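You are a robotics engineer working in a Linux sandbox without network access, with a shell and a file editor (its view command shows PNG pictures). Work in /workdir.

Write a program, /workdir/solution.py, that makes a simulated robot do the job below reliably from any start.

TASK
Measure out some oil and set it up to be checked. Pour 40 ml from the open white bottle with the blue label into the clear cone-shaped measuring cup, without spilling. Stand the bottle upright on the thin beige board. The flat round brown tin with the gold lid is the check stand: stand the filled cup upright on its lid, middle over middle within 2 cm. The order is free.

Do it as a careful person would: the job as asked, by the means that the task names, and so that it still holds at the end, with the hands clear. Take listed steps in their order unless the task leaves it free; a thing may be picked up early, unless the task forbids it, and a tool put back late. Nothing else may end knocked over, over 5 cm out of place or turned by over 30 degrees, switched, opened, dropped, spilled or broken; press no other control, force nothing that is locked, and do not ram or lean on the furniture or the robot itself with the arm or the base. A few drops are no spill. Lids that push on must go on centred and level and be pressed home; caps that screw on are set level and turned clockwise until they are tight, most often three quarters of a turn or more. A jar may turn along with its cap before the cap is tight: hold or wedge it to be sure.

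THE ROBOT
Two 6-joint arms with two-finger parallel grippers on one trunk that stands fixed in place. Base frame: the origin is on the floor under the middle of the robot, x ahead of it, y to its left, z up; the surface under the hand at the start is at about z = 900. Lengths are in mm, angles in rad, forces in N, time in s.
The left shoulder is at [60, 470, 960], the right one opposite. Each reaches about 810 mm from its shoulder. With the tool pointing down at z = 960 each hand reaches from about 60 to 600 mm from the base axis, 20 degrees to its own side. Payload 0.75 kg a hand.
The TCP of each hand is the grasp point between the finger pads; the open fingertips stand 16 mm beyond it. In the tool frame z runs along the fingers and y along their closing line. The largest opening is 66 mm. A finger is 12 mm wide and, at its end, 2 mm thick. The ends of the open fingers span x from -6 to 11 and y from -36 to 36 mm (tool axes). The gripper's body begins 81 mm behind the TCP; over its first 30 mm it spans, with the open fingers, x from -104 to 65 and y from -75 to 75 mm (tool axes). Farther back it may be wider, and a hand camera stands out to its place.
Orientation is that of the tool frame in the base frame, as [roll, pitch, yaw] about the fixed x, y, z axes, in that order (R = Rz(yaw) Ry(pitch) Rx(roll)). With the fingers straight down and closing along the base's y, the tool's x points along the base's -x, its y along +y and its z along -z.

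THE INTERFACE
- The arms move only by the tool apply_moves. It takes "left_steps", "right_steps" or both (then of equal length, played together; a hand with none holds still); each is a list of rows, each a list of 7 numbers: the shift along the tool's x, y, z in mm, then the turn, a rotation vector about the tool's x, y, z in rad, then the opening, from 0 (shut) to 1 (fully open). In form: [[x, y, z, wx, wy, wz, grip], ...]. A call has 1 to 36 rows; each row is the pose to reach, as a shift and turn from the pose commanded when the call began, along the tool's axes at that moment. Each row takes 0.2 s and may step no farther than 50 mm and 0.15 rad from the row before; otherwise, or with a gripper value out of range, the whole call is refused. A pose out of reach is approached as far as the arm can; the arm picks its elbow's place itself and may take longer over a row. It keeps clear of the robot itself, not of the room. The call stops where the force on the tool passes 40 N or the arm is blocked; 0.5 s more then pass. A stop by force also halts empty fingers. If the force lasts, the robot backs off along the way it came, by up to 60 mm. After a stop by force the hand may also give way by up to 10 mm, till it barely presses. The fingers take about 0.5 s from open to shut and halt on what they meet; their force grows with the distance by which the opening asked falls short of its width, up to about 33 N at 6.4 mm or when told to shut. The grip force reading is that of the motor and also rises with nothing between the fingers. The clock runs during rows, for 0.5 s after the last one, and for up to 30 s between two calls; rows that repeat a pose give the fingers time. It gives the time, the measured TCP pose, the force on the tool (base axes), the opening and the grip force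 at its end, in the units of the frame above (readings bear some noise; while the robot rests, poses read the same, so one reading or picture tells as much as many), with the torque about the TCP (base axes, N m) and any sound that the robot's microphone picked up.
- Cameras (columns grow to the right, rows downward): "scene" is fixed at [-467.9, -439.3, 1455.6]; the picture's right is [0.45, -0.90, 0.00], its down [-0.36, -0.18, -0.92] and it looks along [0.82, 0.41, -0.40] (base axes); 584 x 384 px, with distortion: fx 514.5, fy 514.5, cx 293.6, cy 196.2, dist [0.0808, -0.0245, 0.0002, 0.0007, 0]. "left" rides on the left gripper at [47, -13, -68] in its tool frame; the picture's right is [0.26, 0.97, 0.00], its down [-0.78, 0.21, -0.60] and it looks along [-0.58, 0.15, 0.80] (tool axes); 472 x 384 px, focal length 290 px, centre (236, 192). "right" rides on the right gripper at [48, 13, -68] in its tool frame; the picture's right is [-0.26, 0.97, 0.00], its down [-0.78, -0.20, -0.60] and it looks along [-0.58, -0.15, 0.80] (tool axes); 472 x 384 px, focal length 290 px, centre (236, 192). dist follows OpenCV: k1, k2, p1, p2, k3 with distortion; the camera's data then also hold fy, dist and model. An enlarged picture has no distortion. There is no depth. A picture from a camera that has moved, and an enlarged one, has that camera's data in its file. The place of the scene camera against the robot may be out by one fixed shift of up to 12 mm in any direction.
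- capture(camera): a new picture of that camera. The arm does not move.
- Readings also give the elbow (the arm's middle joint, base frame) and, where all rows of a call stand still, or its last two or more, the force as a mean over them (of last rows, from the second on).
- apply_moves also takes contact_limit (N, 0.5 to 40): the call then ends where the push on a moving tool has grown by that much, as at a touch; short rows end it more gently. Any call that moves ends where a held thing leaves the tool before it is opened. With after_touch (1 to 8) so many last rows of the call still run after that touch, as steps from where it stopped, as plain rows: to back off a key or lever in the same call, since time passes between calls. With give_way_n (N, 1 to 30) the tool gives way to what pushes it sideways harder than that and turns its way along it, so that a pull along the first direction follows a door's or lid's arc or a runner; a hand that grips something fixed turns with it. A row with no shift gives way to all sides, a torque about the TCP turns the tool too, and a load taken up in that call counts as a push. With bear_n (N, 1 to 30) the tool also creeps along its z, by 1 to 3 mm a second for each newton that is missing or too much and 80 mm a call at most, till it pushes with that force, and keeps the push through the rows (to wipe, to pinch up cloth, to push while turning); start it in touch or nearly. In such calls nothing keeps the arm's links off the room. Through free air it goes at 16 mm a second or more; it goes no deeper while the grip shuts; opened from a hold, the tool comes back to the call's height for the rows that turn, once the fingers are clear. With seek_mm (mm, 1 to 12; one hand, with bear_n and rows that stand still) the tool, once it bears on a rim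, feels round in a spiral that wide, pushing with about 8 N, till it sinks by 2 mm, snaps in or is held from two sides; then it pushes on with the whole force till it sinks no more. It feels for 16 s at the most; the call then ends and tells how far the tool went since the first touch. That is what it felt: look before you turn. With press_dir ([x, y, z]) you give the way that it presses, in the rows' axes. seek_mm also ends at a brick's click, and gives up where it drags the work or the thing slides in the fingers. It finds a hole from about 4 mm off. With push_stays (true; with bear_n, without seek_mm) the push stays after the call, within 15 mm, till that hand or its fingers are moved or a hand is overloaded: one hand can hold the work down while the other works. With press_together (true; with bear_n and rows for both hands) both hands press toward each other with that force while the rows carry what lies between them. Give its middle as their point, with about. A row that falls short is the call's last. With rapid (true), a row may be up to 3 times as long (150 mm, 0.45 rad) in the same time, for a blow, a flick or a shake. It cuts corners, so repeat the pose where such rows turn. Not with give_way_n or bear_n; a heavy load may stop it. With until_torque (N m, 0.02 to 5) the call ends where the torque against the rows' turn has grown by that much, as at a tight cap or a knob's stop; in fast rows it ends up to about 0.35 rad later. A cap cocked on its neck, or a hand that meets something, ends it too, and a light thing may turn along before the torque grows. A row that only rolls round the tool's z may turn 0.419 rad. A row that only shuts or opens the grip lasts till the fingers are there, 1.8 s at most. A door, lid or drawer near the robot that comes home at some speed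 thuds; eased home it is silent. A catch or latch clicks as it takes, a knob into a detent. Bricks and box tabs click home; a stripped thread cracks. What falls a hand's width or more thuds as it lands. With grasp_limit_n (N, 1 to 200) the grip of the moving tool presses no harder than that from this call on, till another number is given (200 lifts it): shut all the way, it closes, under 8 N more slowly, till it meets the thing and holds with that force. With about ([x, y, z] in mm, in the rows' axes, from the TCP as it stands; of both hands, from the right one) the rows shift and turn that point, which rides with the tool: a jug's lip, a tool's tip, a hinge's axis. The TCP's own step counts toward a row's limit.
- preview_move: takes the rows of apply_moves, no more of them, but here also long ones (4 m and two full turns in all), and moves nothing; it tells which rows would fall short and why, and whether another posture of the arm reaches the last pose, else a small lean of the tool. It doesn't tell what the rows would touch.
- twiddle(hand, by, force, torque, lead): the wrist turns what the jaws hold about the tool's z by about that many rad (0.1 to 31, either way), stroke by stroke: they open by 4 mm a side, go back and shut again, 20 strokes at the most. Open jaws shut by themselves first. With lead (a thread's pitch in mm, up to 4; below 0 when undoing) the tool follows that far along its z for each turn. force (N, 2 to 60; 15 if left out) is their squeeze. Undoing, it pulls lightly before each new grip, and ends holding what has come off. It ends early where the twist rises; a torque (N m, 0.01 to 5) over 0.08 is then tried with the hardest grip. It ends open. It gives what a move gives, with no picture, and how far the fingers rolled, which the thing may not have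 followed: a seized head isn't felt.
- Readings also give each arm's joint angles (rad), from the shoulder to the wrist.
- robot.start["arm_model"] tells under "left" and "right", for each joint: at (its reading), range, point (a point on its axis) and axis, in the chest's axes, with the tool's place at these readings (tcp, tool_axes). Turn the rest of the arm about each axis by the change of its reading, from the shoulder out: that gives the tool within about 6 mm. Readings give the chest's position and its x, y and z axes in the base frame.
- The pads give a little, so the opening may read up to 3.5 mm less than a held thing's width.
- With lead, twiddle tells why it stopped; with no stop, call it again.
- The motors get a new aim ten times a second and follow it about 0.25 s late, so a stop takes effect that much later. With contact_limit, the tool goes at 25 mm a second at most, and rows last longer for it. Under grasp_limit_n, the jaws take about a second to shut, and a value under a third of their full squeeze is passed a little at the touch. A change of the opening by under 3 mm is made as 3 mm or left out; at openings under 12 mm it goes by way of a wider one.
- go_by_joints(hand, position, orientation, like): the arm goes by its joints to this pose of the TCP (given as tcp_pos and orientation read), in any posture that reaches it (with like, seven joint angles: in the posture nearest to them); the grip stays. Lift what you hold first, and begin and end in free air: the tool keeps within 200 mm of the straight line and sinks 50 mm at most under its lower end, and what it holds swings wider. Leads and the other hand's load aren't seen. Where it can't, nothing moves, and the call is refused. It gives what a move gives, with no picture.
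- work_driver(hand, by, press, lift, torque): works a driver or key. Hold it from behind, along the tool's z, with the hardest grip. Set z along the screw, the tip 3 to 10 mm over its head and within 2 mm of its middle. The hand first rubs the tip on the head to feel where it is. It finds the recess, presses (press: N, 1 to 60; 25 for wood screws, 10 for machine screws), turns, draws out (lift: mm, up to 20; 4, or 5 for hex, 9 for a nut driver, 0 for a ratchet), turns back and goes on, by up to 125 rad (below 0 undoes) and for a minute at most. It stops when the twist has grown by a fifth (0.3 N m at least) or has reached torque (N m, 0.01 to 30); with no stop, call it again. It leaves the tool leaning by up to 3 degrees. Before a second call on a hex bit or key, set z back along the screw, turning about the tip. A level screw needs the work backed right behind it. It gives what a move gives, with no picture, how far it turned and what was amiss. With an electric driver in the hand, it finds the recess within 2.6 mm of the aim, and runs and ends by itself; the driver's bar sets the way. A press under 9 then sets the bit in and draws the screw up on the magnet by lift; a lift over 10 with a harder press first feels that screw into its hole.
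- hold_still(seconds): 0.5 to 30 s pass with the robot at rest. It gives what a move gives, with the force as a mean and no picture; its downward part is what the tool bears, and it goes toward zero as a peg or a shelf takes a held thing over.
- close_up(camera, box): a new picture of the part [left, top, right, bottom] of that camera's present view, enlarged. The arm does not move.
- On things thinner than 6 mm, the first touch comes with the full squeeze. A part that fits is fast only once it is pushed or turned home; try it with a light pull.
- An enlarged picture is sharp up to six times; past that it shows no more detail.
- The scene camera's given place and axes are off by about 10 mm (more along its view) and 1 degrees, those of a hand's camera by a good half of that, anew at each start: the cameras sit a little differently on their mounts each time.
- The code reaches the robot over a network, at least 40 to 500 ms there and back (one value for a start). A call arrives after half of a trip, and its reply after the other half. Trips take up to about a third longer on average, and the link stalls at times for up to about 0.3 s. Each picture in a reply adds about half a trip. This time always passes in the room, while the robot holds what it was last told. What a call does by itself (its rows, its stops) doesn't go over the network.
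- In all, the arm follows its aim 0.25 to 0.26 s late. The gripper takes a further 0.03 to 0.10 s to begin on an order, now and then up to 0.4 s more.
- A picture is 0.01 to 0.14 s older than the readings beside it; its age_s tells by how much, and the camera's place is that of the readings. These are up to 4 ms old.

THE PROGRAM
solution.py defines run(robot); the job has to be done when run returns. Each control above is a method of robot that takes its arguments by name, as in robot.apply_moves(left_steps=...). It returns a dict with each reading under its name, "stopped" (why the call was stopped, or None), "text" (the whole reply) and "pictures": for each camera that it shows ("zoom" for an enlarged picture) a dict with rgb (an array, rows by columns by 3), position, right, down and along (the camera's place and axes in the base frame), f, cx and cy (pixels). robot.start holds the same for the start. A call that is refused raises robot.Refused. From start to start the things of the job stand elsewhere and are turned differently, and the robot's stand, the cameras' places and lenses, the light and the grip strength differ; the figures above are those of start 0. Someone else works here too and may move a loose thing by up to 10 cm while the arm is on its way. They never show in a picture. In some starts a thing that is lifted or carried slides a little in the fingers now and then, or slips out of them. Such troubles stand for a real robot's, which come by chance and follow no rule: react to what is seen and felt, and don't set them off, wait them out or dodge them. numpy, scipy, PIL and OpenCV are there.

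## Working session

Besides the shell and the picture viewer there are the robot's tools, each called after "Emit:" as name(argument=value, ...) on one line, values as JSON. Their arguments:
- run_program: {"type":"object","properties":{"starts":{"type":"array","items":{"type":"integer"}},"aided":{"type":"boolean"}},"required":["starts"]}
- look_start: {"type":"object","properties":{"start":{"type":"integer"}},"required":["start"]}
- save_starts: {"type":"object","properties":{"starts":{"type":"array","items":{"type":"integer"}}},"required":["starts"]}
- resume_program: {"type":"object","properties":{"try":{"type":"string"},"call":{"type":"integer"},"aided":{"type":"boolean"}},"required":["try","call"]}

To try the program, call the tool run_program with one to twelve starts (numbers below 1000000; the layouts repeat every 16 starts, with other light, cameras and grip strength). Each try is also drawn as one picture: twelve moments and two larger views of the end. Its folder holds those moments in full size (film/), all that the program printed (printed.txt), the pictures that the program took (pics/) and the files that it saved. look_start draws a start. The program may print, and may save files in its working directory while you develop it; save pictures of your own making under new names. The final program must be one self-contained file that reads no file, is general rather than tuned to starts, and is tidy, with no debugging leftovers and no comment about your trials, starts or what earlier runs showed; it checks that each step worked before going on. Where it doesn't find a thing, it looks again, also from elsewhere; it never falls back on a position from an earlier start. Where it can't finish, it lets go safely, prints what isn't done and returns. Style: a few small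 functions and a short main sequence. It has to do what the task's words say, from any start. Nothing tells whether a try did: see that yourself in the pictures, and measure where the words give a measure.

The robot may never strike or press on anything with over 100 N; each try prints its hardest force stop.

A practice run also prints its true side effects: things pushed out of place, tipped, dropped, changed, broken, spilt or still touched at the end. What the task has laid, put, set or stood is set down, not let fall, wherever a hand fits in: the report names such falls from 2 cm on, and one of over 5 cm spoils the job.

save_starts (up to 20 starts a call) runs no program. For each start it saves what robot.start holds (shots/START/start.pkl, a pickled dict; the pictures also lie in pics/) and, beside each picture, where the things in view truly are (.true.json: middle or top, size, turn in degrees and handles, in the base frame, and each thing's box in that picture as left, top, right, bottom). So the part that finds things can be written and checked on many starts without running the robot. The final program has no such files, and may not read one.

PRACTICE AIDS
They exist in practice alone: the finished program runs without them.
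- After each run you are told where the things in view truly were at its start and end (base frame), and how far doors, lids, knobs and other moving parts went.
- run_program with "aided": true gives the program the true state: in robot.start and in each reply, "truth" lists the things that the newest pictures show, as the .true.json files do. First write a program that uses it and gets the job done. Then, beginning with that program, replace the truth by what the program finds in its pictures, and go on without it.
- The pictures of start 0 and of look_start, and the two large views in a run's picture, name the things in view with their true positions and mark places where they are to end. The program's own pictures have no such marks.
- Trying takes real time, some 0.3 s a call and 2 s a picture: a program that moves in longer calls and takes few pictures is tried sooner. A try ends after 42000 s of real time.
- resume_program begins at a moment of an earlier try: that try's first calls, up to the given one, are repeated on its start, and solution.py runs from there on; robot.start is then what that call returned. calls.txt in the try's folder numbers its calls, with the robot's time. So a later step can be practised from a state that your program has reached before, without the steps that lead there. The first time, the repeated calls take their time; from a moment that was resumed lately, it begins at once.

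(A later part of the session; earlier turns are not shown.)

```bash
cd /workdir; python3 -c "
import pickle, json, numpy as np
for s in range(16):
    d=pickle.load(open(f'shots/{s}/start.pkl','rb'))
    T=json.load(open(f'shots/{s}/pics/000_scene.true.json'))['things']
    D={t['name']:t for t in T}
    print(s,*[(n[:6],D[n]['centre'][:2] if n in D else None, D[n]['yaw'] if n in D else None) for n in ('oil bottle','measuring cup','batch board','wax tin','lid')], d['right_tcp_pos'], d['left_tcp_pos'])
    print('     ',[ (t['name'],t['centre'],t.get('size')) for t in T if t['name'] in ('door panel',)], [(D[n]['size']) for n in ('oil bottle','measuring cup') if n in D])
"
```

```text
0 ('oil bo', [431.0, -173.0], -139.0) ('measur', [458.0, -52.0], -107.0) ('batch ', [297.0, -383.0], 90.0) ('wax ti', [356.0, 172.0], -110.0) ('lid', [300.0, -130.0], -90.0) [313.4, -277.6, 1182.5] [300.7, 470.2, 1179.4]
      [('door panel', [644.0, 328.0, 963.0], [360.0, 225.0, 18.0]), ('door panel', [644.0, 331.0, 945.0], [360.0, 225.0, 18.0])] [[60.0, 60.0, 158.0], [68.0, 66.0, 75.0]]
1 ('oil bo', [428.0, -139.0], -135.0) ('measur', [393.0, -36.0], -120.0) ('batch ', [332.0, -409.0], 63.0) ('wax ti', [365.0, 156.0], -15.0) ('lid', [300.0, -130.0], -90.0) [273.3, -225.3, 1182.4] [300.8, 470.5, 1177.8]
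      [('door panel', [644.0, 328.0, 963.0], [360.0, 225.0, 18.0]), ('door panel', [644.0, 331.0, 945.0], [360.0, 225.0, 18.0]), ('door panel', [645.0, 337.0, 927.0], [360.0, 225.0, 18.0])] [[60.0, 60.0, 158.0], [68.0, 66.0, 75.0]]
2 ('oil bo', [389.0, -113.0], -142.0) ('measur', [296.0, 20.0], -25.0) ('batch ', [404.0, -356.0], 101.0) ('wax ti', [417.0, 285.0], 27.0) ('lid', [300.0, -80.0], -90.0) [258.5, -132.8, 1181.9] [300.6, 470.3, 1158.3]
      [('door panel', [644.0, 378.0, 963.0], [360.0, 225.0, 18.0]), ('door panel', [644.0, 381.0, 945.0], [360.0, 225.0, 18.0]), ('door panel', [645.0, 387.0, 927.0], [360.0, 225.0, 18.0]), ('door panel', [645.0, 390.0, 909.0], [360.0, 225.0, 18.0])] [[60.0, 60.0, 158.0], [68.0, 66.0, 75.0]]
3 ('oil bo', [468.0, -79.0], 35.0) ('measur', [428.0, 58.0], 98.0) ('batch ', [304.0, -324.0], -56.0) ('wax ti', [306.0, 75.0], 144.0) ('lid', [300.0, -130.0], -90.0) [257.0, -135.1, 1181.8] [300.2, 469.8, 1177.6]
      [('door panel', [644.0, 328.0, 963.0], [360.0, 225.0, 18.0]), ('door panel', [644.0, 331.0, 945.0], [360.0, 225.0, 18.0]), ('door panel', [645.0, 337.0, 927.0], [360.0, 225.0, 18.0])] [[60.0, 60.0, 158.0], [68.0, 66.0, 75.0]]
4 ('oil bo', [431.0, -175.0], -69.0) ('measur', [439.0, -41.0], 84.0) ('batch ', [358.0, -307.0], 88.0) ('wax ti', [407.0, 131.0], 90.0) ('lid', [300.0, -130.0], -90.0) [290.5, -202.2, 1182.5] [301.0, 470.6, 1179.3]
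      [('door panel', [644.0, 328.0, 963.0], [360.0, 225.0, 18.0]), ('door panel', [644.0, 331.0, 945.0], [360.0, 225.0, 18.0]), ('door panel', [645.0, 337.0, 927.0], [360.0, 225.0, 18.0])] [[60.0, 60.0, 158.0], [68.0, 66.0, 75.0]]
5 ('oil bo', [432.0, -154.0], -121.0) ('measur', [516.0, -38.0], 117.0) ('batch ', [425.0, -341.0], 26.0) ('wax ti', [363.0, 110.0], 84.0) ('lid', [350.0, -130.0], -90.0) [276.2, -221.2, 1183.0] [300.7, 469.4, 1178.4]
      [] [[60.0, 60.0, 158.0], [68.0, 66.0, 75.0]]
6 ('oil bo', [425.0, -138.0], 103.0) ('measur', [292.0, -17.0], 63.0) ('batch ', [361.0, -437.0], 166.0) ('wax ti', [373.0, 211.0], -143.0) ('lid', [300.0, -130.0], -90.0) [313.9, -276.9, 1182.6] [300.3, 470.1, 1179.6]
      [('door panel', [644.0, 328.0, 963.0], [360.0, 225.0, 18.0]), ('door panel', [644.0, 331.0, 945.0], [360.0, 225.0, 18.0]), ('door panel', [645.0, 337.0, 927.0], [360.0, 225.0, 18.0])] [[60.0, 60.0, 158.0], [68.0, 66.0, 75.0]]
7 ('oil bo', [400.0, -190.0], -90.0) ('measur', [425.0, -99.0], 46.0) ('batch ', [367.0, -330.0], 59.0) ('wax ti', [369.0, 212.0], 40.0) ('lid', [300.0, -130.0], -90.0) [286.0, -209.3, 1181.7] [300.5, 470.1, 1178.4]
      [('door panel', [644.0, 328.0, 963.0], [360.0, 225.0, 18.0]), ('door panel', [644.0, 331.0, 945.0], [360.0, 225.0, 18.0]), ('door panel', [645.0, 337.0, 927.0], [360.0, 225.0, 18.0])] [[60.0, 60.0, 158.0], [68.0, 66.0, 75.0]]
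8 ('oil bo', [396.0, -99.0], -154.0) ('measur', [426.0, -8.0], 94.0) ('batch ', [399.0, -359.0], 150.0) ('wax ti', [325.0, 125.0], -46.0) ('lid', [300.0, -130.0], -90.0) [294.8, -197.5, 1181.8] [300.7, 470.1, 1179.0]
      [('door panel', [644.0, 328.0, 963.0], [360.0, 225.0, 18.0]), ('door panel', [644.0, 331.0, 945.0], [360.0, 225.0, 18.0]), ('door panel', [645.0, 337.0, 927.0], [360.0, 225.0, 18.0])] [[60.0, 60.0, 158.0], [68.0, 66.0, 75.0]]
9 ('oil bo', [470.0, -131.0], -100.0) ('measur', [404.0, 16.0], 45.0) ('batch ', [448.0, -392.0], 124.0) ('wax ti', [444.0, 168.0], 31.0) ('lid', [350.0, -130.0], -90.0) [260.9, -127.5, 1181.2] [300.7, 469.8, 1178.6]
      [] [[60.0, 60.0, 158.0], [68.0, 66.0, 75.0]]
10 ('oil bo', [516.0, -141.0], -49.0) ('measur', [451.0, -30.0], 138.0) ('batch ', [439.0, -374.0], -167.0) ('wax ti', [405.0, 119.0], 173.0) ('lid', None, None) [217.5, -688.6, 1175.7] [300.8, 469.7, 1178.3]
      [] [[60.0, 60.0, 158.0], [68.0, 66.0, 75.0]]
11 ('oil bo', [455.0, 6.0], -14.0) ('measur', [520.0, 96.0], 14.0) ('batch ', [370.0, -225.0], -5.0) ('wax ti', [368.0, 137.0], 31.0) ('lid', [350.0, 20.0], -90.0) [300.6, -470.2, 1158.4] [270.9, 104.7, 1180.7]
      [] [[60.0, 60.0, 158.0], [68.0, 66.0, 75.0]]
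12 ('oil bo', [408.0, -151.0], 15.0) ('measur', [438.0, 68.0], -122.0) ('batch ', [409.0, -374.0], -116.0) ('wax ti', [316.0, 42.0], 91.0) ('lid', [300.0, -130.0], -90.0) [258.6, -132.0, 1181.8] [300.4, 469.8, 1177.0]
      [('door panel', [644.0, 328.0, 963.0], [360.0, 225.0, 18.0]), ('door panel', [644.0, 331.0, 945.0], [360.0, 225.0, 18.0]), ('door panel', [645.0, 337.0, 927.0], [360.0, 225.0, 18.0])] [[60.0, 60.0, 158.0], [68.0, 66.0, 75.0]]
13 ('oil bo', [301.0, -227.0], -46.0) ('measur', [299.0, -51.0], -35.0) ('batch ', [374.0, -354.0], 168.0) ('wax ti', [355.0, 156.0], 56.0) ('lid', [300.0, -130.0], -90.0) [273.9, -224.5, 1182.6] [300.6, 470.4, 1178.7]
      [('door panel', [644.0, 328.0, 963.0], [360.0, 225.0, 18.0]), ('door panel', [644.0, 331.0, 945.0], [360.0, 225.0, 18.0]), ('door panel', [645.0, 337.0, 927.0], [360.0, 225.0, 18.0])] [[60.0, 60.0, 158.0], [68.0, 66.0, 75.0]]
14 ('oil bo', [467.0, -180.0], 122.0) ('measur', [448.0, -17.0], 164.0) ('batch ', [438.0, -296.0], -179.0) ('wax ti', [336.0, 191.0], -123.0) ('lid', [300.0, -30.0], -90.0) [261.2, -126.6, 1181.3] [300.6, 470.0, 1176.5]
      [('door panel', [644.0, 428.0, 963.0], [360.0, 225.0, 18.0]), ('door panel', [644.0, 431.0, 945.0], [360.0, 225.0, 18.0]), ('door panel', [645.0, 437.0, 927.0], [360.0, 225.0, 18.0]), ('door panel', [645.0, 440.0, 909.0], [360.0, 225.0, 18.0])] [[60.0, 60.0, 158.0], [68.0, 66.0, 75.0]]
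15 ('oil bo', [437.0, -101.0], 148.0) ('measur', [429.0, 28.0], -165.0) ('batch ', [331.0, -383.0], -113.0) ('wax ti', [440.0, 239.0], -141.0) ('lid', [300.0, -80.0], -90.0) [256.9, -134.5, 1181.6] [268.7, 111.0, 1181.1]
      [] [[60.0, 60.0, 158.0], [68.0, 66.0, 75.0]]
```

Emit:
look_start(start=7)

```text
t: 0.0
left_tcp_pos: [300.5, 470.1, 1178.4]
left_orientation: [-3.14, -0.007, 3.14]
left_wrist_force: [-0.6, -0.4, 0.5]
left_ft_torque: [0.03, 0.0, 0.03]
left_opening: 66.0
left_gripper_force: 0.0
left_joint angles: [-0.002, -0.312, 0.0, 1.491, 0.002, 1.97, -0.003]
left_elbow: [24.8, 469.9, 1263.9]
right_tcp_pos: [286.0, -209.3, 1181.7]
right_orientation: [-3.133, -0.005, -3.14]
right_wrist_force: [0.8, 1.1, 0.7]
right_ft_torque: [0.07, -0.01, 0.02]
right_opening: 66.0
right_gripper_force: 0.0
right_joint angles: [0.857, 0.051, 0.0, 1.091, -0.002, 2.012, 0.855]
right_elbow: [108.9, -414.1, 1257.1]
chest position: [-0.1, -0.1, 960.0]
chest axes: [[1.0, 0.0, 0.0], [0.0, 1.0, 0.0], [0.0, 0.0, 1.0]]
pictures: runs/002_start7/pics/000_scene.png, runs/002_start7/pics/000_right.png, runs/002_start7/pics/000_left.png
```

```bash
cd /workdir
cat > dev/base.py <<'E'
import numpy as np, cv2, pickle, json
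from scipy.spatial.transform import Rotation as Rot

def tool(az, pitch, roll=0.0):
    """tool z at azimuth az, pitch below horizontal; roll about the tool's z"""
    z = np.array([np.cos(az)*np.cos(pitch), np.sin(az)*np.cos(pitch), -np.sin(pitch)])
    y = np.array([-np.sin(az), np.cos(az), 0.0])
    return np.column_stack([np.cross(y, z), y, z]) @ Rot.from_rotvec([0, 0, roll]).as_matrix()

class Arm:
    def __init__(s, robot, side):
        s.robot, s.side, s.grip = robot, side, 1.0
        s.read(robot.start)
    def read(s, r):
        s.r = r
        s.p = np.array(r[s.side+'_tcp_pos'], float)
        s.R = Rot.from_euler('xyz', r[s.side+'_orientation']).as_matrix()
        return r
    def rel(s, p, R, step=30, turn=0.12, grip=None, **kw):
        if grip is not None: s.grip = grip
        d = s.R.T @ (np.array(p, float) - s.p); w = Rot.from_matrix(s.R.T @ R).as_rotvec()
        n = int(max(1, np.ceil(np.linalg.norm(d)/step), np.ceil(np.linalg.norm(w)/turn)))
        assert n <= 36, n
        rows = [[*(d*k/n), *(w*k/n), s.grip] for k in range(1, n+1)]
        r = s.read(s.robot.apply_moves(**{s.side+'_steps': [[float(v) for v in x] for x in rows]}, **kw))
        if r['stopped']: print('STOP', r['stopped'])
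        return r
    def go(s, p, R, fix=1, **kw):
        r = s.rel(p, R, **kw)
        for _ in range(fix):
            print('   err', np.round(s.p-p,1), np.round(np.degrees(Rot.from_matrix(s.R@R.T).as_rotvec()),2))
            r = s.rel(p, R, **kw)
        print(s.side, 'at', s.p, 'err', np.round(s.p-p,1), np.round(np.degrees(Rot.from_matrix(s.R@R.T).as_rotvec()),2), 'F', r[s.side+'_wrist_force'], 't', r['t'])
        return r

def project(cam, P):
    q = (np.atleast_2d(P) - cam['position']) @ np.array([cam['right'], cam['down'], cam['along']]).T
    x, y = q[:,0]/q[:,2], q[:,1]/q[:,2]
    if 'dist' in cam:
        k1,k2,p1,p2,k3 = cam['dist']; r2 = x*x+y*y; g = 1+k1*r2+k2*r2**2+k3*r2**3
        x, y = x*g+2*p1*x*y+p2*(r2+2*x*x), y*g+p1*(r2+2*y*y)+2*p2*x*y
    return np.column_stack([cam['cx']+cam['f']*x, cam['cy']+cam.get('fy',cam['f'])*y])

def truth(r):
    return {t['name']: t for t in r['truth']}
E
cat > dev/e1.py <<'E'
def run(robot):
    print(robot.start['truth'] if isinstance(robot.start['truth'], dict) else [t for t in robot.start['truth'] if t['name'] in ('oil bottle','measuring cup')])
    T = truth(robot.start)
    cup = np.array(T['measuring cup']['centre']); bot = np.array(T['oil bottle']['centre'])
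    sc = robot.start['pictures']['scene']
    u, v = project(sc, (cup+bot)/2)[0]
    r = robot.close_up(camera='scene', box=[int(u-60), int(v-55), int(u+60), int(v+55)])
    print(r['text']); print({k: v for k, v in r['pictures']['zoom'].items() if k != 'rgb'}, r['pictures']['zoom']['rgb'].shape)
    L = Arm(robot, 'left')
    az = np.arctan2(cup[1]-470, cup[0]-60)
    d = np.array([np.cos(az), np.sin(az), 0])
    r = L.go([*(cup-d*150)[:2], 1100], tool(az, 1.3))
    print(r['text'], list(r['pictures']))
    r = robot.capture(camera='left')
    r = L.go([*(cup-d*90)[:2], 975], tool(az, 0.95))
    r = robot.capture(camera='left')
    print(r.get('truth'))
    u, v = project(r['pictures']['left'], cup)[0]
    r = robot.close_up(camera='left', box=[int(u-110), int(v-110), int(u+110), int(v+110)])
    print({k: v for k, v in r['pictures']['zoom'].items() if k != 'rgb'}, r['pictures']['zoom']['rgb'].shape)
E
cat dev/base.py dev/e1.py > solution.py
```

```text
(no output)
```

Emit:
run_program(starts=[0], aided=true)

```text
start 0: the program ran to its end; ended at 10 s after 8 calls; force stops 0; side effects: none; picture: runs/003_start0/film.png
truly, at the start (base frame, mm): oil bottle middle [431.0, -173.0, 979.0], turned -139.0 degrees; measuring cup middle [458.0, -52.0, 938.0], turned -107.0 degrees; batch board middle [297.0, -383.0, 903.0], turned 90.0 degrees; wax tin middle [356.0, 172.0, 914.0], turned -110.0 degrees; lid middle [300.0, -130.0, 908.0], turned -90.0 degrees; hinge arm middle [547.0, -329.0, 940.0], turned to -0.0 degrees (shut 0.0, open 100.0); second cup bit middle [396.0, 809.0, 1102.0], turned to 0.0 degrees (shut 0.0, open 360.0); hinge arm middle [547.0, -411.0, 940.0], turned to -0.0 degrees (shut 0.0, open 100.0); second boring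 head middle [394.0, 809.0, 1290.0], slid to -0.0 (shut 0.0, open 192.0); cup hinge middle [565.0, -328.0, 910.0], turned -88.0 degrees; cup hinge middle [565.0, -412.0, 910.0], turned -93.0 degrees; hinge arm middle [625.0, -329.0, 940.0], turned to -0.0 degrees (shut 0.0, open 100.0); hinge arm middle [625.0, -412.0, 940.0], turned to -0.0 degrees (shut 0.0, open 100.0); door panel middle [644.0, 328.0, 963.0], turned -90.0 degrees; cup hinge middle [643.0, -328.0, 910.0], turned -86.0 degrees; door panel middle [644.0, 331.0, 945.0], turned -91.0 degrees
truly, at the end (base frame, mm): oil bottle middle [431.0, -173.0, 979.0], turned -139.0 degrees; measuring cup middle [458.0, -52.0, 938.0], turned -107.0 degrees; batch board middle [297.0, -383.0, 903.0], turned 90.0 degrees; wax tin middle [356.0, 172.0, 914.0], turned -110.0 degrees; lid middle [300.0, -130.0, 908.0], turned -90.0 degrees; bored door panel middle [640.0, -65.0, 909.0], turned -89.0 degrees; hinge arm middle [547.0, -329.0, 940.0], turned to -0.0 degrees (shut 0.0, open 100.0); hinge arm middle [547.0, -411.0, 940.0], turned to -0.0 degrees (shut 0.0, open 100.0); cup hinge middle [565.0, -328.0, 910.0], turned -88.0 degrees; cup hinge middle [565.0, -412.0, 910.0], turned -93.0 degrees; door panel middle [644.0, 328.0, 963.0], turned -90.0 degrees; hinge arm middle [625.0, -329.0, 940.0], turned to -0.0 degrees (shut 0.0, open 100.0); door panel middle [644.0, 331.0, 945.0], turned -91.0 degrees; emergency stop button middle [783.0, -20.0, 1090.0], slid to 0.0 (shut 0.0, open 12.0); door panel middle [645.0, 337.0, 927.0], turned -89.0 degrees; door panel middle [645.0, 340.0, 909.0], turned -90.0 degrees
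truly, parts that move: hinge arm turns from 0 (shut) to 100 (open) degrees: -0 at the start, -0 to -0 on the way, -0 at the end; second cup bit turns from 0 (shut) to 360 (open) degrees: 0 at the start, 0 to 0 on the way, 0 at the end; hinge arm turns from 0 (shut) to 100 (open) degrees: -0 at the start, -0 to -0 on the way, -0 at the end; second boring head slides from 0 (shut) to 192 (open) mm: -0 at the start, -0 to -0 on the way, -0 at the end; hinge arm turns from 0 (shut) to 100 (open) degrees: -0 at the start, -0 to -0 on the way, -0 at the end; hinge arm turns from 0 (shut) to 100 (open) degrees: -0 at the start, -0 to -0 on the way, -0 at the end; emergency stop button slides from 0 (shut) to 12 (open) mm: 0 at the start, 0 to 0 on the way, 0 at the end; drill head switch turns from 0 (shut) to 90 (open) degrees: 0 at the start, 0 to 0 on the way, 0 at the end
 [900.0, 975.0]}, {'name': 'batch board', 'centre': [297.0, -383.0, 903.0], 'size': [140.0, 90.0, 6.0], 'yaw': 90.0, 'tilt': 0, 'foot_top_z': [900.0, 906.0]}, {'name': 'wax tin', 'centre': [356.0, 172.0, 914.0], 'size': [100.0, 100.0, 28.0], 'yaw': -110.0, 'tilt': 0, 'foot_top_z': [900.0, 928.0]}, {'name': 'lid', 'centre': [300.0, -130.0, 908.0], 'size': [32.0, 32.0, 16.0], 'yaw': -90.0, 'tilt': 0, 'foot_top_z': [900.0, 916.0]}, {'name': 'bored door panel', 'centre': [640.0, -65.0, 909.0], 'size': [360.0, 225.0, 18.0], 'yaw': -89.0, 'tilt': 0, 'foot_top_z': [900.0, 918.0]}, {'name': 'hinge arm', 'centre': [547.0, -329.0, 940.0], 'handles': [[539.0, -329.0, 954.0]], 'moves': 'turns', 'axis': [-0.03, 1.0, 0.0], 'pivot': [559.0, -328.0, 917.0], 'now': -0.0, 'shut_open': [0.0, 100.0]}, {'name': 'hinge arm', 'centre': [547.0, -411.0, 940.0], 'handles': [[539.0, -411.0, 954.0]], 'moves': 'turns', 'axis': [0.05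, 1.0, 0.0], 'pivot': [559.0, -412.0, 917.0], 'now': -0.0, 'shut_open': [0.0, 100.0]}, {'name': 'cup hinge', 'centre': [565.0, -328.0, 910.0], 'size': [62.0, 35.0, 13.0], 'yaw': -88.0, 'tilt': 0, 'foot_top_z': [904.0, 917.0]}, {'name': 'cup hinge', 'centre': [565.0, -412.0, 910.0], 'size': [62.0, 35.0, 13.0], 'yaw': -93.0, 'tilt': 0, 'foot_top_z': [904.0, 917.0]}, {'name': 'door panel', 'centre': [644.0, 328.0, 963.0], 'size': [360.0, 225.0, 18.0], 'yaw': -90.0, 'tilt': 0, 'foot_top_z': [954.0, 972.0]}, {'name': 'hinge arm', 'centre': [625.0, -329.0, 940.0], 'handles': [[617.0, -330.0, 954.0]], 'moves': 'turns', 'axis': [-0.07, 1.0, 0.0], 'pivot': [637.0, -329.0, 917.0], 'now': -0.0, 'shut_open': [0.0, 100.0]}, {'name': 'door panel', 'centre': [644.0, 331.0, 945.0], 'size': [360.0, 225.0, 18.0], 'yaw': -91.0, 'tilt': 0, 'foot_top_z': [936.0, 954.0]}, {'name': 'emergency stop button', 'centre': [783.0, -20.0, 1090.0], 'handles': [[777.0, -20.0, 1090.0]], 'moves': 'slides', 'axis': [1.0, 0.0, 0.0], 'now': 0.0, 'shut_open': [0.0, 12.0]}, {'name': 'door panel', 'centre': [645.0, 337.0, 927.0], 'size': [360.0, 225.0, 18.0], 'yaw': -89.0, 'tilt': 0, 'foot_top_z': [918.0, 936.0]}, {'name': 'door panel', 'centre': [645.0, 340.0, 909.0], 'size': [360.0, 225.0, 18.0], 'yaw': -90.0, 'tilt': 0, 'foot_top_z': [900.0, 918.0]}]
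{'position': array([ 346.1,   72.4, 1000.9]), 'right': array([ 0.646 ,  0.7486, -0.1489]), 'down': array([ 0.3354, -0.1031,  0.9365]), 'along': array([ 0.6857, -0.6549, -0.3176]), 'f': 506.0, 'cx': 269.2, 'cy': 218.2, 'age_s': 0.039} (384, 472, 3)
```

```bash
cd /workdir; ls -R runs/003_start0; cat runs/003_start0/calls.txt | cut -c1-300; cut -c1-400 runs/003_start0/printed.txt
```

```text
runs/003_start0:
calls.txt
film
film.png
pics
printed.txt
solution.py

runs/003_start0/film:
00_0s.png
01_0s.png
02_0s.png
03_5s.png
04_5s.png
05_5s.png
06_5s.png
07_5s.png
08_5s.png
09_10s.png
10_10s.png
11_10s.png

runs/003_start0/pics:
000_left.json
000_left.png
000_right.json
000_right.png
000_scene.json
000_scene.png
001_zoom.json
001_zoom.png
005_left.json
005_left.png
008_left.json
008_left.png
009_zoom.json
009_zoom.png
1 0.2 s close_up
2 4.0 s apply_moves
3 5.1 s apply_moves
4 5.4 s capture
5 7.5 s apply_moves
6 8.5 s apply_moves
7 8.8 s capture
8 9.4 s close_up
[{'name': 'oil bottle', 'centre': [431.0, -173.0, 979.0], 'size': [60.0, 60.0, 158.0], 'yaw': -139.0, 'tilt': 0, 'foot_top_z': [900.0, 1058.0]}, {'name': 'measuring cup', 'centre': [458.0, -52.0, 938.0], 'size': [68.0, 66.0, 75.0], 'yaw': -107.0, 'tilt': 0, 'foot_top_z': [900.0, 975.0]}]
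3.51 times; it has an f, cx and cy of its own
{'position': array([-467.9, -439.3, 1455.6]), 'right': array([ 0.4459, -0.8951,  0.    ]), 'down': array([-0.3593, -0.179 , -0.9159]), 'along': array([ 0.8198,  0.4084, -0.4015]), 'f': 1804.4, 'cx': 102.1, 'cy': 77.9, 'age_s': 0.069} (385, 584, 3)
   err [-0.3  3.8 -4. ] [0.94 0.26 0.37]
left at [ 368.1   66.5 1100. ] err [ 1.  -0.8  0. ] [ 0.11 -0.16  0.04] F [-12.6, 17.2, -11.7] t 5.1
t: 5.1
left_tcp_pos: [368.1, 66.5, 1100.0]
left_orientation: [3.138, 0.271, 2.222]
left_wrist_force: [-12.6, 17.2, -11.7]
left_ft_torque: [-0.01, -0.08, 0.05]
left_opening: 66.0
left_gripper_force: 0.0
left_joint angles: [0.92, 0.37, 0.0, 0.949, -0.003, 1.552, 0.0]
left_elbow: [159.0, 340.1, 1218.1]
right_tcp_pos: [313.3, -277.4, 1182.4]
right_orientation: [-3.135, -0.004, -3.138]
right_wrist_force: [0.5, -0.1, 1.5]
right_ft_torque: [0.02, 0.1, 0.06]
right_opening: 66.0
right_gripper_force: 0.0
right_joint angles: [0.653, -0.051, 0.0, 1.21, -0.003, 1.99, 0.648]
right_elbow: [95.0, -443.1, 1263.0]
left joints allow a turn about the tool's z of: [2.967, -2.967]
chest position: [-0.1, -0.0, 960.1]
chest axes: [[1.0, 0.0, 0.0], [0.0, 1.0, 0.0], [0.0, 0.0, 1.0]] []
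   err [-0.2 -4.5  7.1] [-0.47 -0.26 -0.47]
left at [401.9  17.6 973.9] err [-1.5 -2.  -1.1] [-0.03  0.01 -0.26] F [1.6, -3.2, 5.1] t 8.5
[{'name': 'oil bottle', 'centre': [431.0, -173.0, 979.0], 'size': [60.0, 60.0, 158.0], 'yaw': -139.0, 'tilt': 0, 'foot_top_z': [900.0, 1058.0]}, {'name': 'measuring cup', 'centre': [458.0, -52.0, 938.0], 'size': [68.0, 66.0, 75.0], 'yaw': -107.0, 'tilt': 0, 'foot_top_z': [900.0, 975.0]}, {'name': 'batch board', 'centre': [297.0, -383.0, 903.0], 'size': [140.0, 90.0, 6.0], 'yaw': 90.0, 'tilt': 0, '
{'position': array([ 346.1,   72.4, 1000.9]), 'right': array([ 0.646 ,  0.7486, -0.1489]), 'down': array([ 0.3354, -0.1031,  0.9365]), 'along': array([ 0.6857, -0.6549, -0.3176]), 'f': 506.0, 'cx': 269.2, 'cy': 218.2, 'age_s': 0.039} (384, 472, 3)
```

```bash
cd /workdir; cat > dev/grid.py <<'E'
import sys, cv2, numpy as np, os
# grid.py out cols scale files...
out, cols, sc = sys.argv[1], int(sys.argv[2]), float(sys.argv[3])
ims=[]
for f in sys.argv[4:]:
    im=cv2.imread(f)
    if sc!=1: im=cv2.resize(im,None,fx=sc,fy=sc,interpolation=cv2.INTER_CUBIC if sc>1 else cv2.INTER_AREA)
    p=f.split('/'); cv2.putText(im,(p[-3][-10:]+' ' if len(p)>2 else '')+os.path.basename(f)[:-4],(4,14),0,0.45,(0,255,255),1)
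    ims.append(im)
h=max(i.shape[0] for i in ims); w=max(i.shape[1] for i in ims)
rows=(len(ims)+cols-1)//cols
G=np.zeros((rows*h,cols*w,3),np.uint8)
for k,i in enumerate(ims): G[k//cols*h:k//cols*h+i.shape[0],k%cols*w:k%cols*w+i.shape[1]]=i
cv2.imwrite(out,G)
E
P=runs/003_start0/pics; python3 dev/grid.py dev/v.png 2 1.4 $P/001_zoom.png $P/005_left.png $P/008_left.png $P/009_zoom.png
```

```text
(no output)
```

View /workdir/dev/v.png

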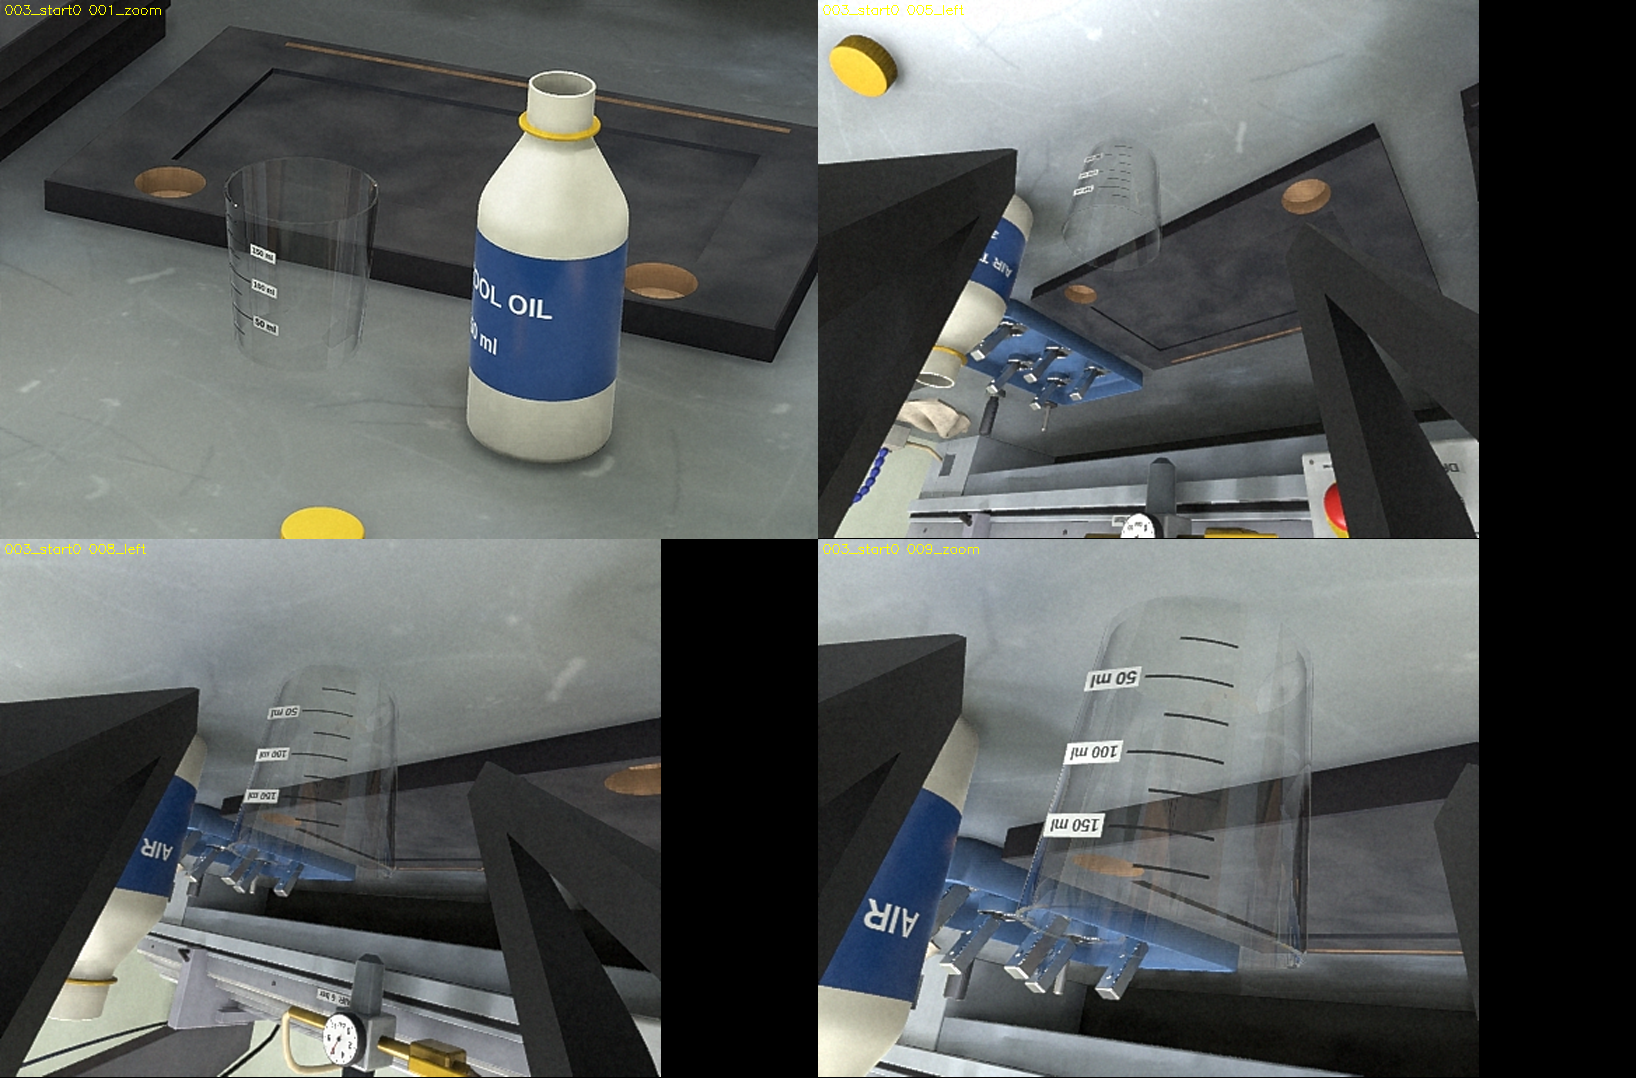

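```bash
cd /workdir; cat > dev/ov.py <<'E'
import sys, json, cv2, numpy as np
sys.path.insert(0,'/workdir/dev')
from base import project
def load(f):
    c=json.load(open(f[:-4]+'.json')); c={k:(np.array(v) if isinstance(v,list) else v) for k,v in c.items()}
    c['rgb']=cv2.imread(f)[:,:,::-1].copy(); return c
def circ(c,r,z,n=60):
    a=np.linspace(0,2*np.pi,n); return np.column_stack([c[0]+r*np.cos(a),c[1]+r*np.sin(a),np.full(n,z)])
def draw(im,cam,P,col=(0,255,0),sc=1):
    q=(P-cam['position'])@cam['along']
    if (q<5).any(): return
    cv2.polylines(im,[np.round(((project(cam,P))*sc-0.5)*16).astype(np.int32)],False,col,1,cv2.LINE_AA,4)
if __name__=='__main__':
    P='runs/003_start0/pics/'; ims=[]
    for f in ['001_zoom','005_left','008_left','000_right']:
        cam=load(P+f+'.png'); im=cv2.resize(cam['rgb'][:,:,::-1],None,fx=1.4,fy=1.4)
        for c,r,z in [((458,-52),33,975),((458,-52),25,900),((431,-173),30,900),((431,-173),13,1058),((300,-130),16,916)]:
            draw(im,cam,circ(c,r,z),sc=1.4)
        draw(im,cam,np.array([[252,-313,906],[342,-313,906],[342,-453,906],[252,-453,906],[252,-313,906.]]),sc=1.4)
        ims.append(cv2.copyMakeBorder(im,0,540-im.shape[0],0,820-im.shape[1],0))
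    cv2.imwrite('dev/v.png',np.vstack([np.hstack(ims[:2]),np.hstack(ims[2:])]))
E
python3 dev/ov.py
```

```text
(no output)
```

View /workdir/dev/v.png

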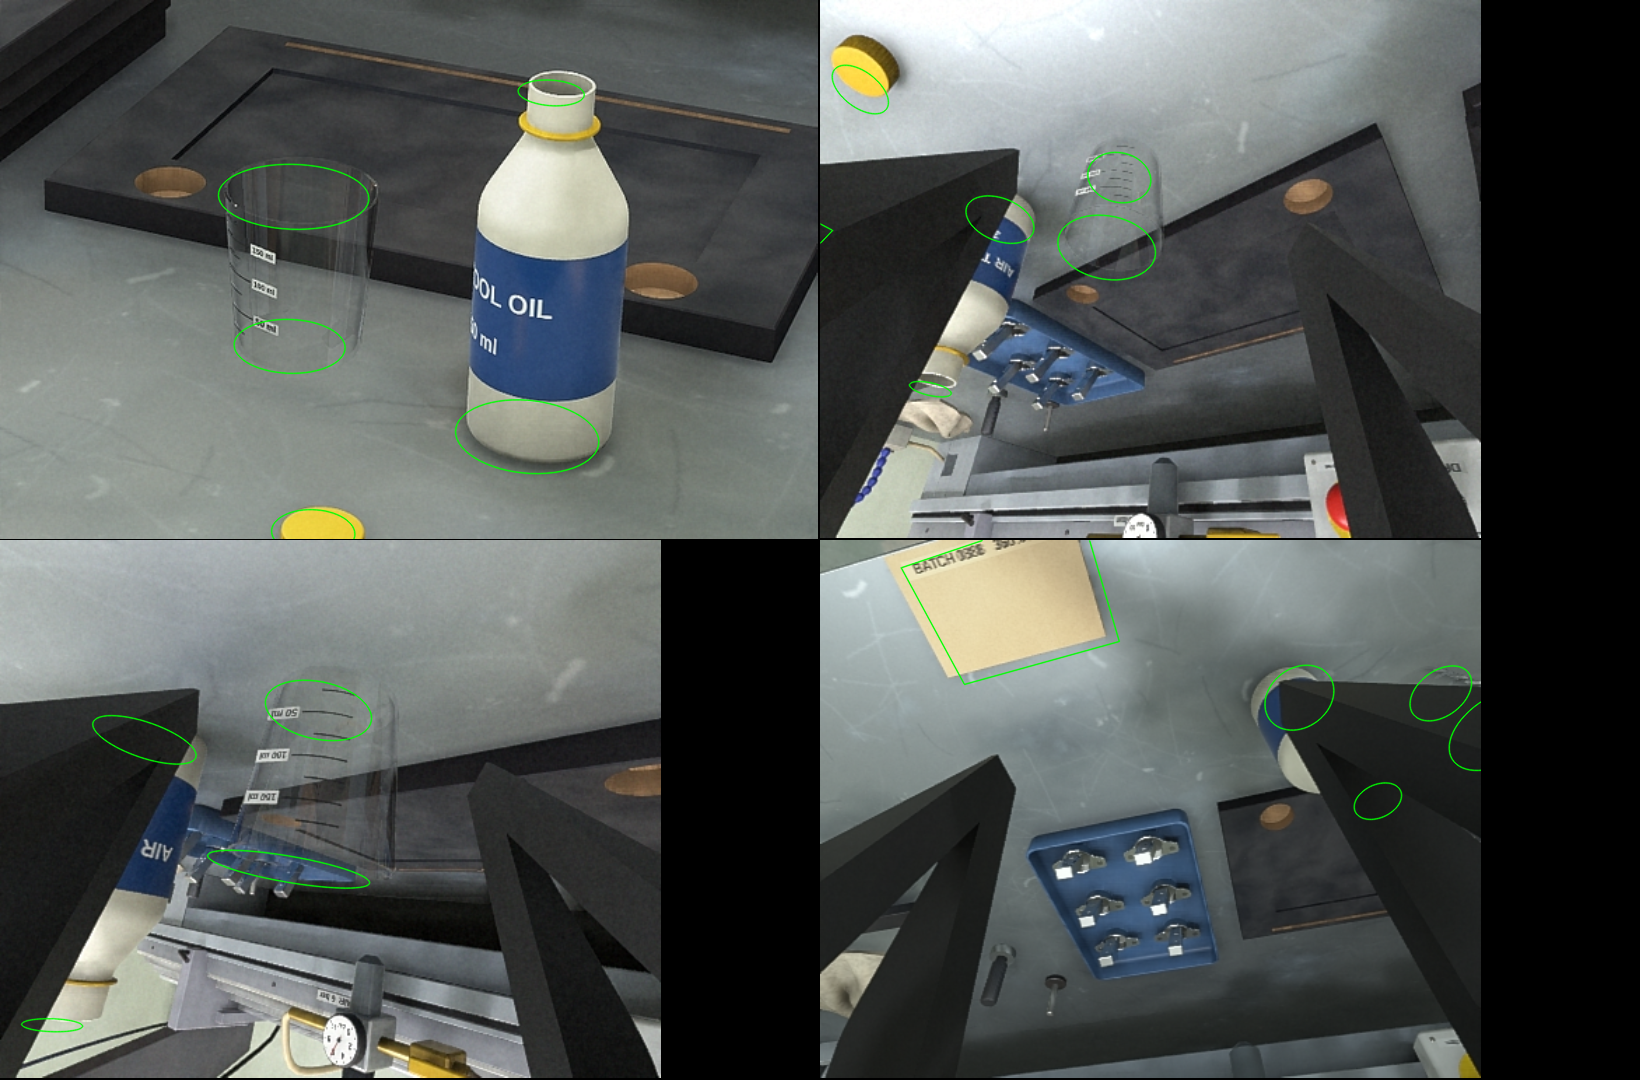

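```bash
cd /workdir; cat >> dev/base.py <<'E'

LOG = []
def snap(robot, side, tag, box=None):
    r = robot.capture(camera=side) if box is None else robot.close_up(camera=side, box=[int(b) for b in box])
    cam = r['pictures'][side if box is None else 'zoom']
    LOG.append(dict(tag=tag, side=side, cam=cam, truth=r.get('truth'), r={k: v for k, v in r.items() if k not in ('pictures', 'text', 'truth')}))
    pickle.dump(LOG, open('log.pkl', 'wb'))
    return cam
E
cat > dev/e2.py <<'E'
def run(robot):
    T = truth(robot.start)
    cup = np.array(T['measuring cup']['centre']); bot = np.array(T['oil bottle']['centre'])
    A = Arm(robot, 'right')
    az = np.arctan2(bot[1]+470, bot[0]-60)
    d = np.array([np.cos(az), np.sin(az), 0])
    A.go([*(bot-d*130)[:2], 1130], tool(az, 1.2)); snap(robot, 'right', 'high')
    A.go([*(bot-d*110)[:2], 1020], tool(az, 0.7)); snap(robot, 'right', 'mid')
    A.go([*(bot-d*110)[:2], 990], tool(az, 0.3)); snap(robot, 'right', 'low')
    A.go([*(bot-d*110)[:2], 990], tool(az, 0.0)); snap(robot, 'right', 'flat')
    r = A.go([*(bot-d*55)[:2], 990], tool(az, 0.0)); snap(robot, 'right', 'near')
    print(r['text'])
    snap(robot, 'scene', 'scene')
E
cat dev/base.py dev/e2.py > solution.py
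```

```text
(no output)
```

Emit:
run_program(starts=[7], aided=true)

```text
start 7: the program ran to its end; ended at 13 s after 16 calls; force stops 0; side effects: none; picture: runs/004_start7/film.png
truly, at the start (base frame, mm): oil bottle middle [400.0, -190.0, 979.0], turned -90.0 degrees; measuring cup middle [425.0, -99.0, 938.0], turned 46.0 degrees; batch board middle [367.0, -330.0, 903.0], turned 59.0 degrees; wax tin middle [369.0, 212.0, 914.0], turned 40.0 degrees; lid middle [300.0, -130.0, 908.0], turned -90.0 degrees; second cup bit middle [395.0, 809.0, 1102.0], turned to 0.0 degrees (shut 0.0, open 360.0); second boring head middle [394.0, 809.0, 1290.0], slid to -0.0 (shut 0.0, open 192.0); hinge arm middle [547.0, -329.0, 940.0], turned to -0.0 degrees (shut 0.0, open 100.0); cup hinge middle [565.0, -328.0, 910.0], turned -88.0 degrees; hinge arm middle [547.0, -411.0, 940.0], turned to -0.0 degrees (shut 0.0, open 100.0); door panel middle [644.0, 328.0, 963.0], turned -90.0 degrees; hinge arm middle [625.0, -329.0, 940.0], turned to -0.0 degrees (shut 0.0, open 100.0); door panel middle [644.0, 331.0, 945.0], turned -91.0 degrees; cup hinge middle [565.0, -412.0, 910.0], turned -93.0 degrees; door panel middle [645.0, 337.0, 927.0], turned -89.0 degrees
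truly, at the end (base frame, mm): oil bottle middle [400.0, -190.0, 979.0], turned -90.0 degrees; measuring cup middle [425.0, -99.0, 938.0], turned 46.0 degrees; batch board middle [367.0, -330.0, 903.0], turned 59.0 degrees; wax tin middle [369.0, 212.0, 914.0], turned 40.0 degrees; hinge arm middle [547.0, -329.0, 940.0], turned to -0.0 degrees (shut 0.0, open 100.0); cup hinge middle [565.0, -328.0, 910.0], turned -88.0 degrees; hinge arm middle [547.0, -411.0, 940.0], turned to -0.0 degrees (shut 0.0, open 100.0); hinge arm middle [625.0, -329.0, 940.0], turned to -0.0 degrees (shut 0.0, open 100.0); cup hinge middle [565.0, -412.0, 910.0], turned -93.0 degrees; cup hinge middle [643.0, -328.0, 910.0], turned -86.0 degrees; hinge arm middle [625.0, -412.0, 940.0], turned to -0.0 degrees (shut 0.0, open 100.0); bored door panel middle [640.0, -65.0, 909.0], turned -89.0 degrees; hinge tray middle [655.0, -370.0, 914.0], turned -90.0 degrees; second cup bit middle [395.0, 809.0, 1102.0], turned to 0.0 degrees (shut 0.0, open 360.0); hinge arm middle [703.0, -327.0, 940.0], turned to -0.0 degrees (shut 0.0, open 100.0); second boring head middle [394.0, 809.0, 1290.0], slid to -0.0 (shut 0.0, open 192.0)
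truly, parts that move: second cup bit turns from 0 (shut) to 360 (open) degrees: 0 at the start, 0 to 0 on the way, 0 at the end; second boring head slides from 0 (shut) to 192 (open) mm: -0 at the start, -0 to -0 on the way, -0 at the end; hinge arm turns from 0 (shut) to 100 (open) degrees: -0 at the start, -0 to -0 on the way, -0 at the end; hinge arm turns from 0 (shut) to 100 (open) degrees: -0 at the start, -0 to -0 on the way, -0 at the end; hinge arm turns from 0 (shut) to 100 (open) degrees: -0 at the start, -0 to -0 on the way, -0 at the end; hinge arm turns from 0 (shut) to 100 (open) degrees: -0 at the start, -0 to -0 on the way, -0 at the end; hinge arm turns from 0 (shut) to 100 (open) degrees: -0 at the start, -0 to -0 on the way, -0 at the end
   err [0.7 2.2 0.1] [-0.58  0.4  -0.15]
right at [ 300.6 -273.4 1128.6] err [ 1.  -0.8 -1.4] [ 0.2   0.22 -0.13] F [8.3, 8.4, 9.5] t 2.9
   err [1.3 0.7 2.9] [ 0.25 -0.33  0.24]
right at [ 315.3 -260.1 1019.6] err [ 0.2 -0.2 -0.4] [ 0.3   0.01 -0.3 ] F [7.4, 4.9, 1.2] t 5.7
   err [-0.6 -0.5  5.1] [ 0.19 -0.75  0.46]
right at [ 315.4 -261.5  990.5] err [ 0.3 -1.6  0.5] [ 0.26 -0.17 -0.17] F [1.8, -0.8, 6.5] t 8.2
   err [-1.4  2.8 -2. ] [-0.35  0.16  0.23]
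right at [ 314.6 -259.4  987.1] err [-0.5  0.5 -2.9] [-0.13  0.37 -0.04] F [5.4, 7.1, -1.5] t 10.5
   err [-2.3 -5.8 -1.2] [0.05 0.21 0.  ]
right at [ 359.3 -225.4  990.4] err [ 1.8 -0.4  0.4] [ 0.07 -0.07 -0.05] F [-7.3, -9.3, 2.6] t 12.6
t: 12.6
left_tcp_pos: [300.3, 470.0, 1178.2]
left_orientation: [3.141, -0.007, 3.14]
left_wrist_force: [-0.4, 2.0, -0.4]
left_ft_torque: [-0.07, 0.04, -0.02]
left_opening: 66.0
left_gripper_force: 0.1
left_joint angles: [-0.002, -0.312, 0.0, 1.492, 0.002, 1.97, -0.003]
left_elbow: [23.9, 469.9, 1264.0]
right_tcp_pos: [359.3, -225.4, 990.4]
right_orientation: [0.106, 1.569, 0.794]
right_wrist_force: [-7.3, -9.3, 2.6]
right_ft_torque: [0.2, -0.27, 0.08]
right_opening: 66.0
right_gripper_force: 0.0
right_joint angles: [0.682, -0.009, 0.0, 2.704, -0.005, -1.124, 0.002]
right_elbow: [104.0, -434.1, 1260.8]
right joints allow a turn about the tool's z of: [2.967, -2.967]
chest position: [-0.1, -0.1, 960.0]
chest axes: [[1.0, 0.0, 0.0], [0.0, 1.0, 0.0], [0.0, 0.0, 1.0]]
```

```bash
cd /workdir; ls runs/004_start7 runs/004_start7/pics | tr '\n' ' '; P=runs/004_start7/pics; python3 dev/grid.py dev/v.png 3 1 $(ls $P/*.png | grep -v 000_)
```

```text
runs/004_start7: calls.txt film film.png log.pkl pics printed.txt solution.py  runs/004_start7/pics: 000_left.json 000_left.png 000_right.json 000_right.png 000_scene.json 000_scene.png 003_right.json 003_right.png 007_right.json 007_right.png 010_right.json 010_right.png 013_right.json 013_right.png 017_right.json 017_right.png 018_scene.json 018_scene.png 
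```

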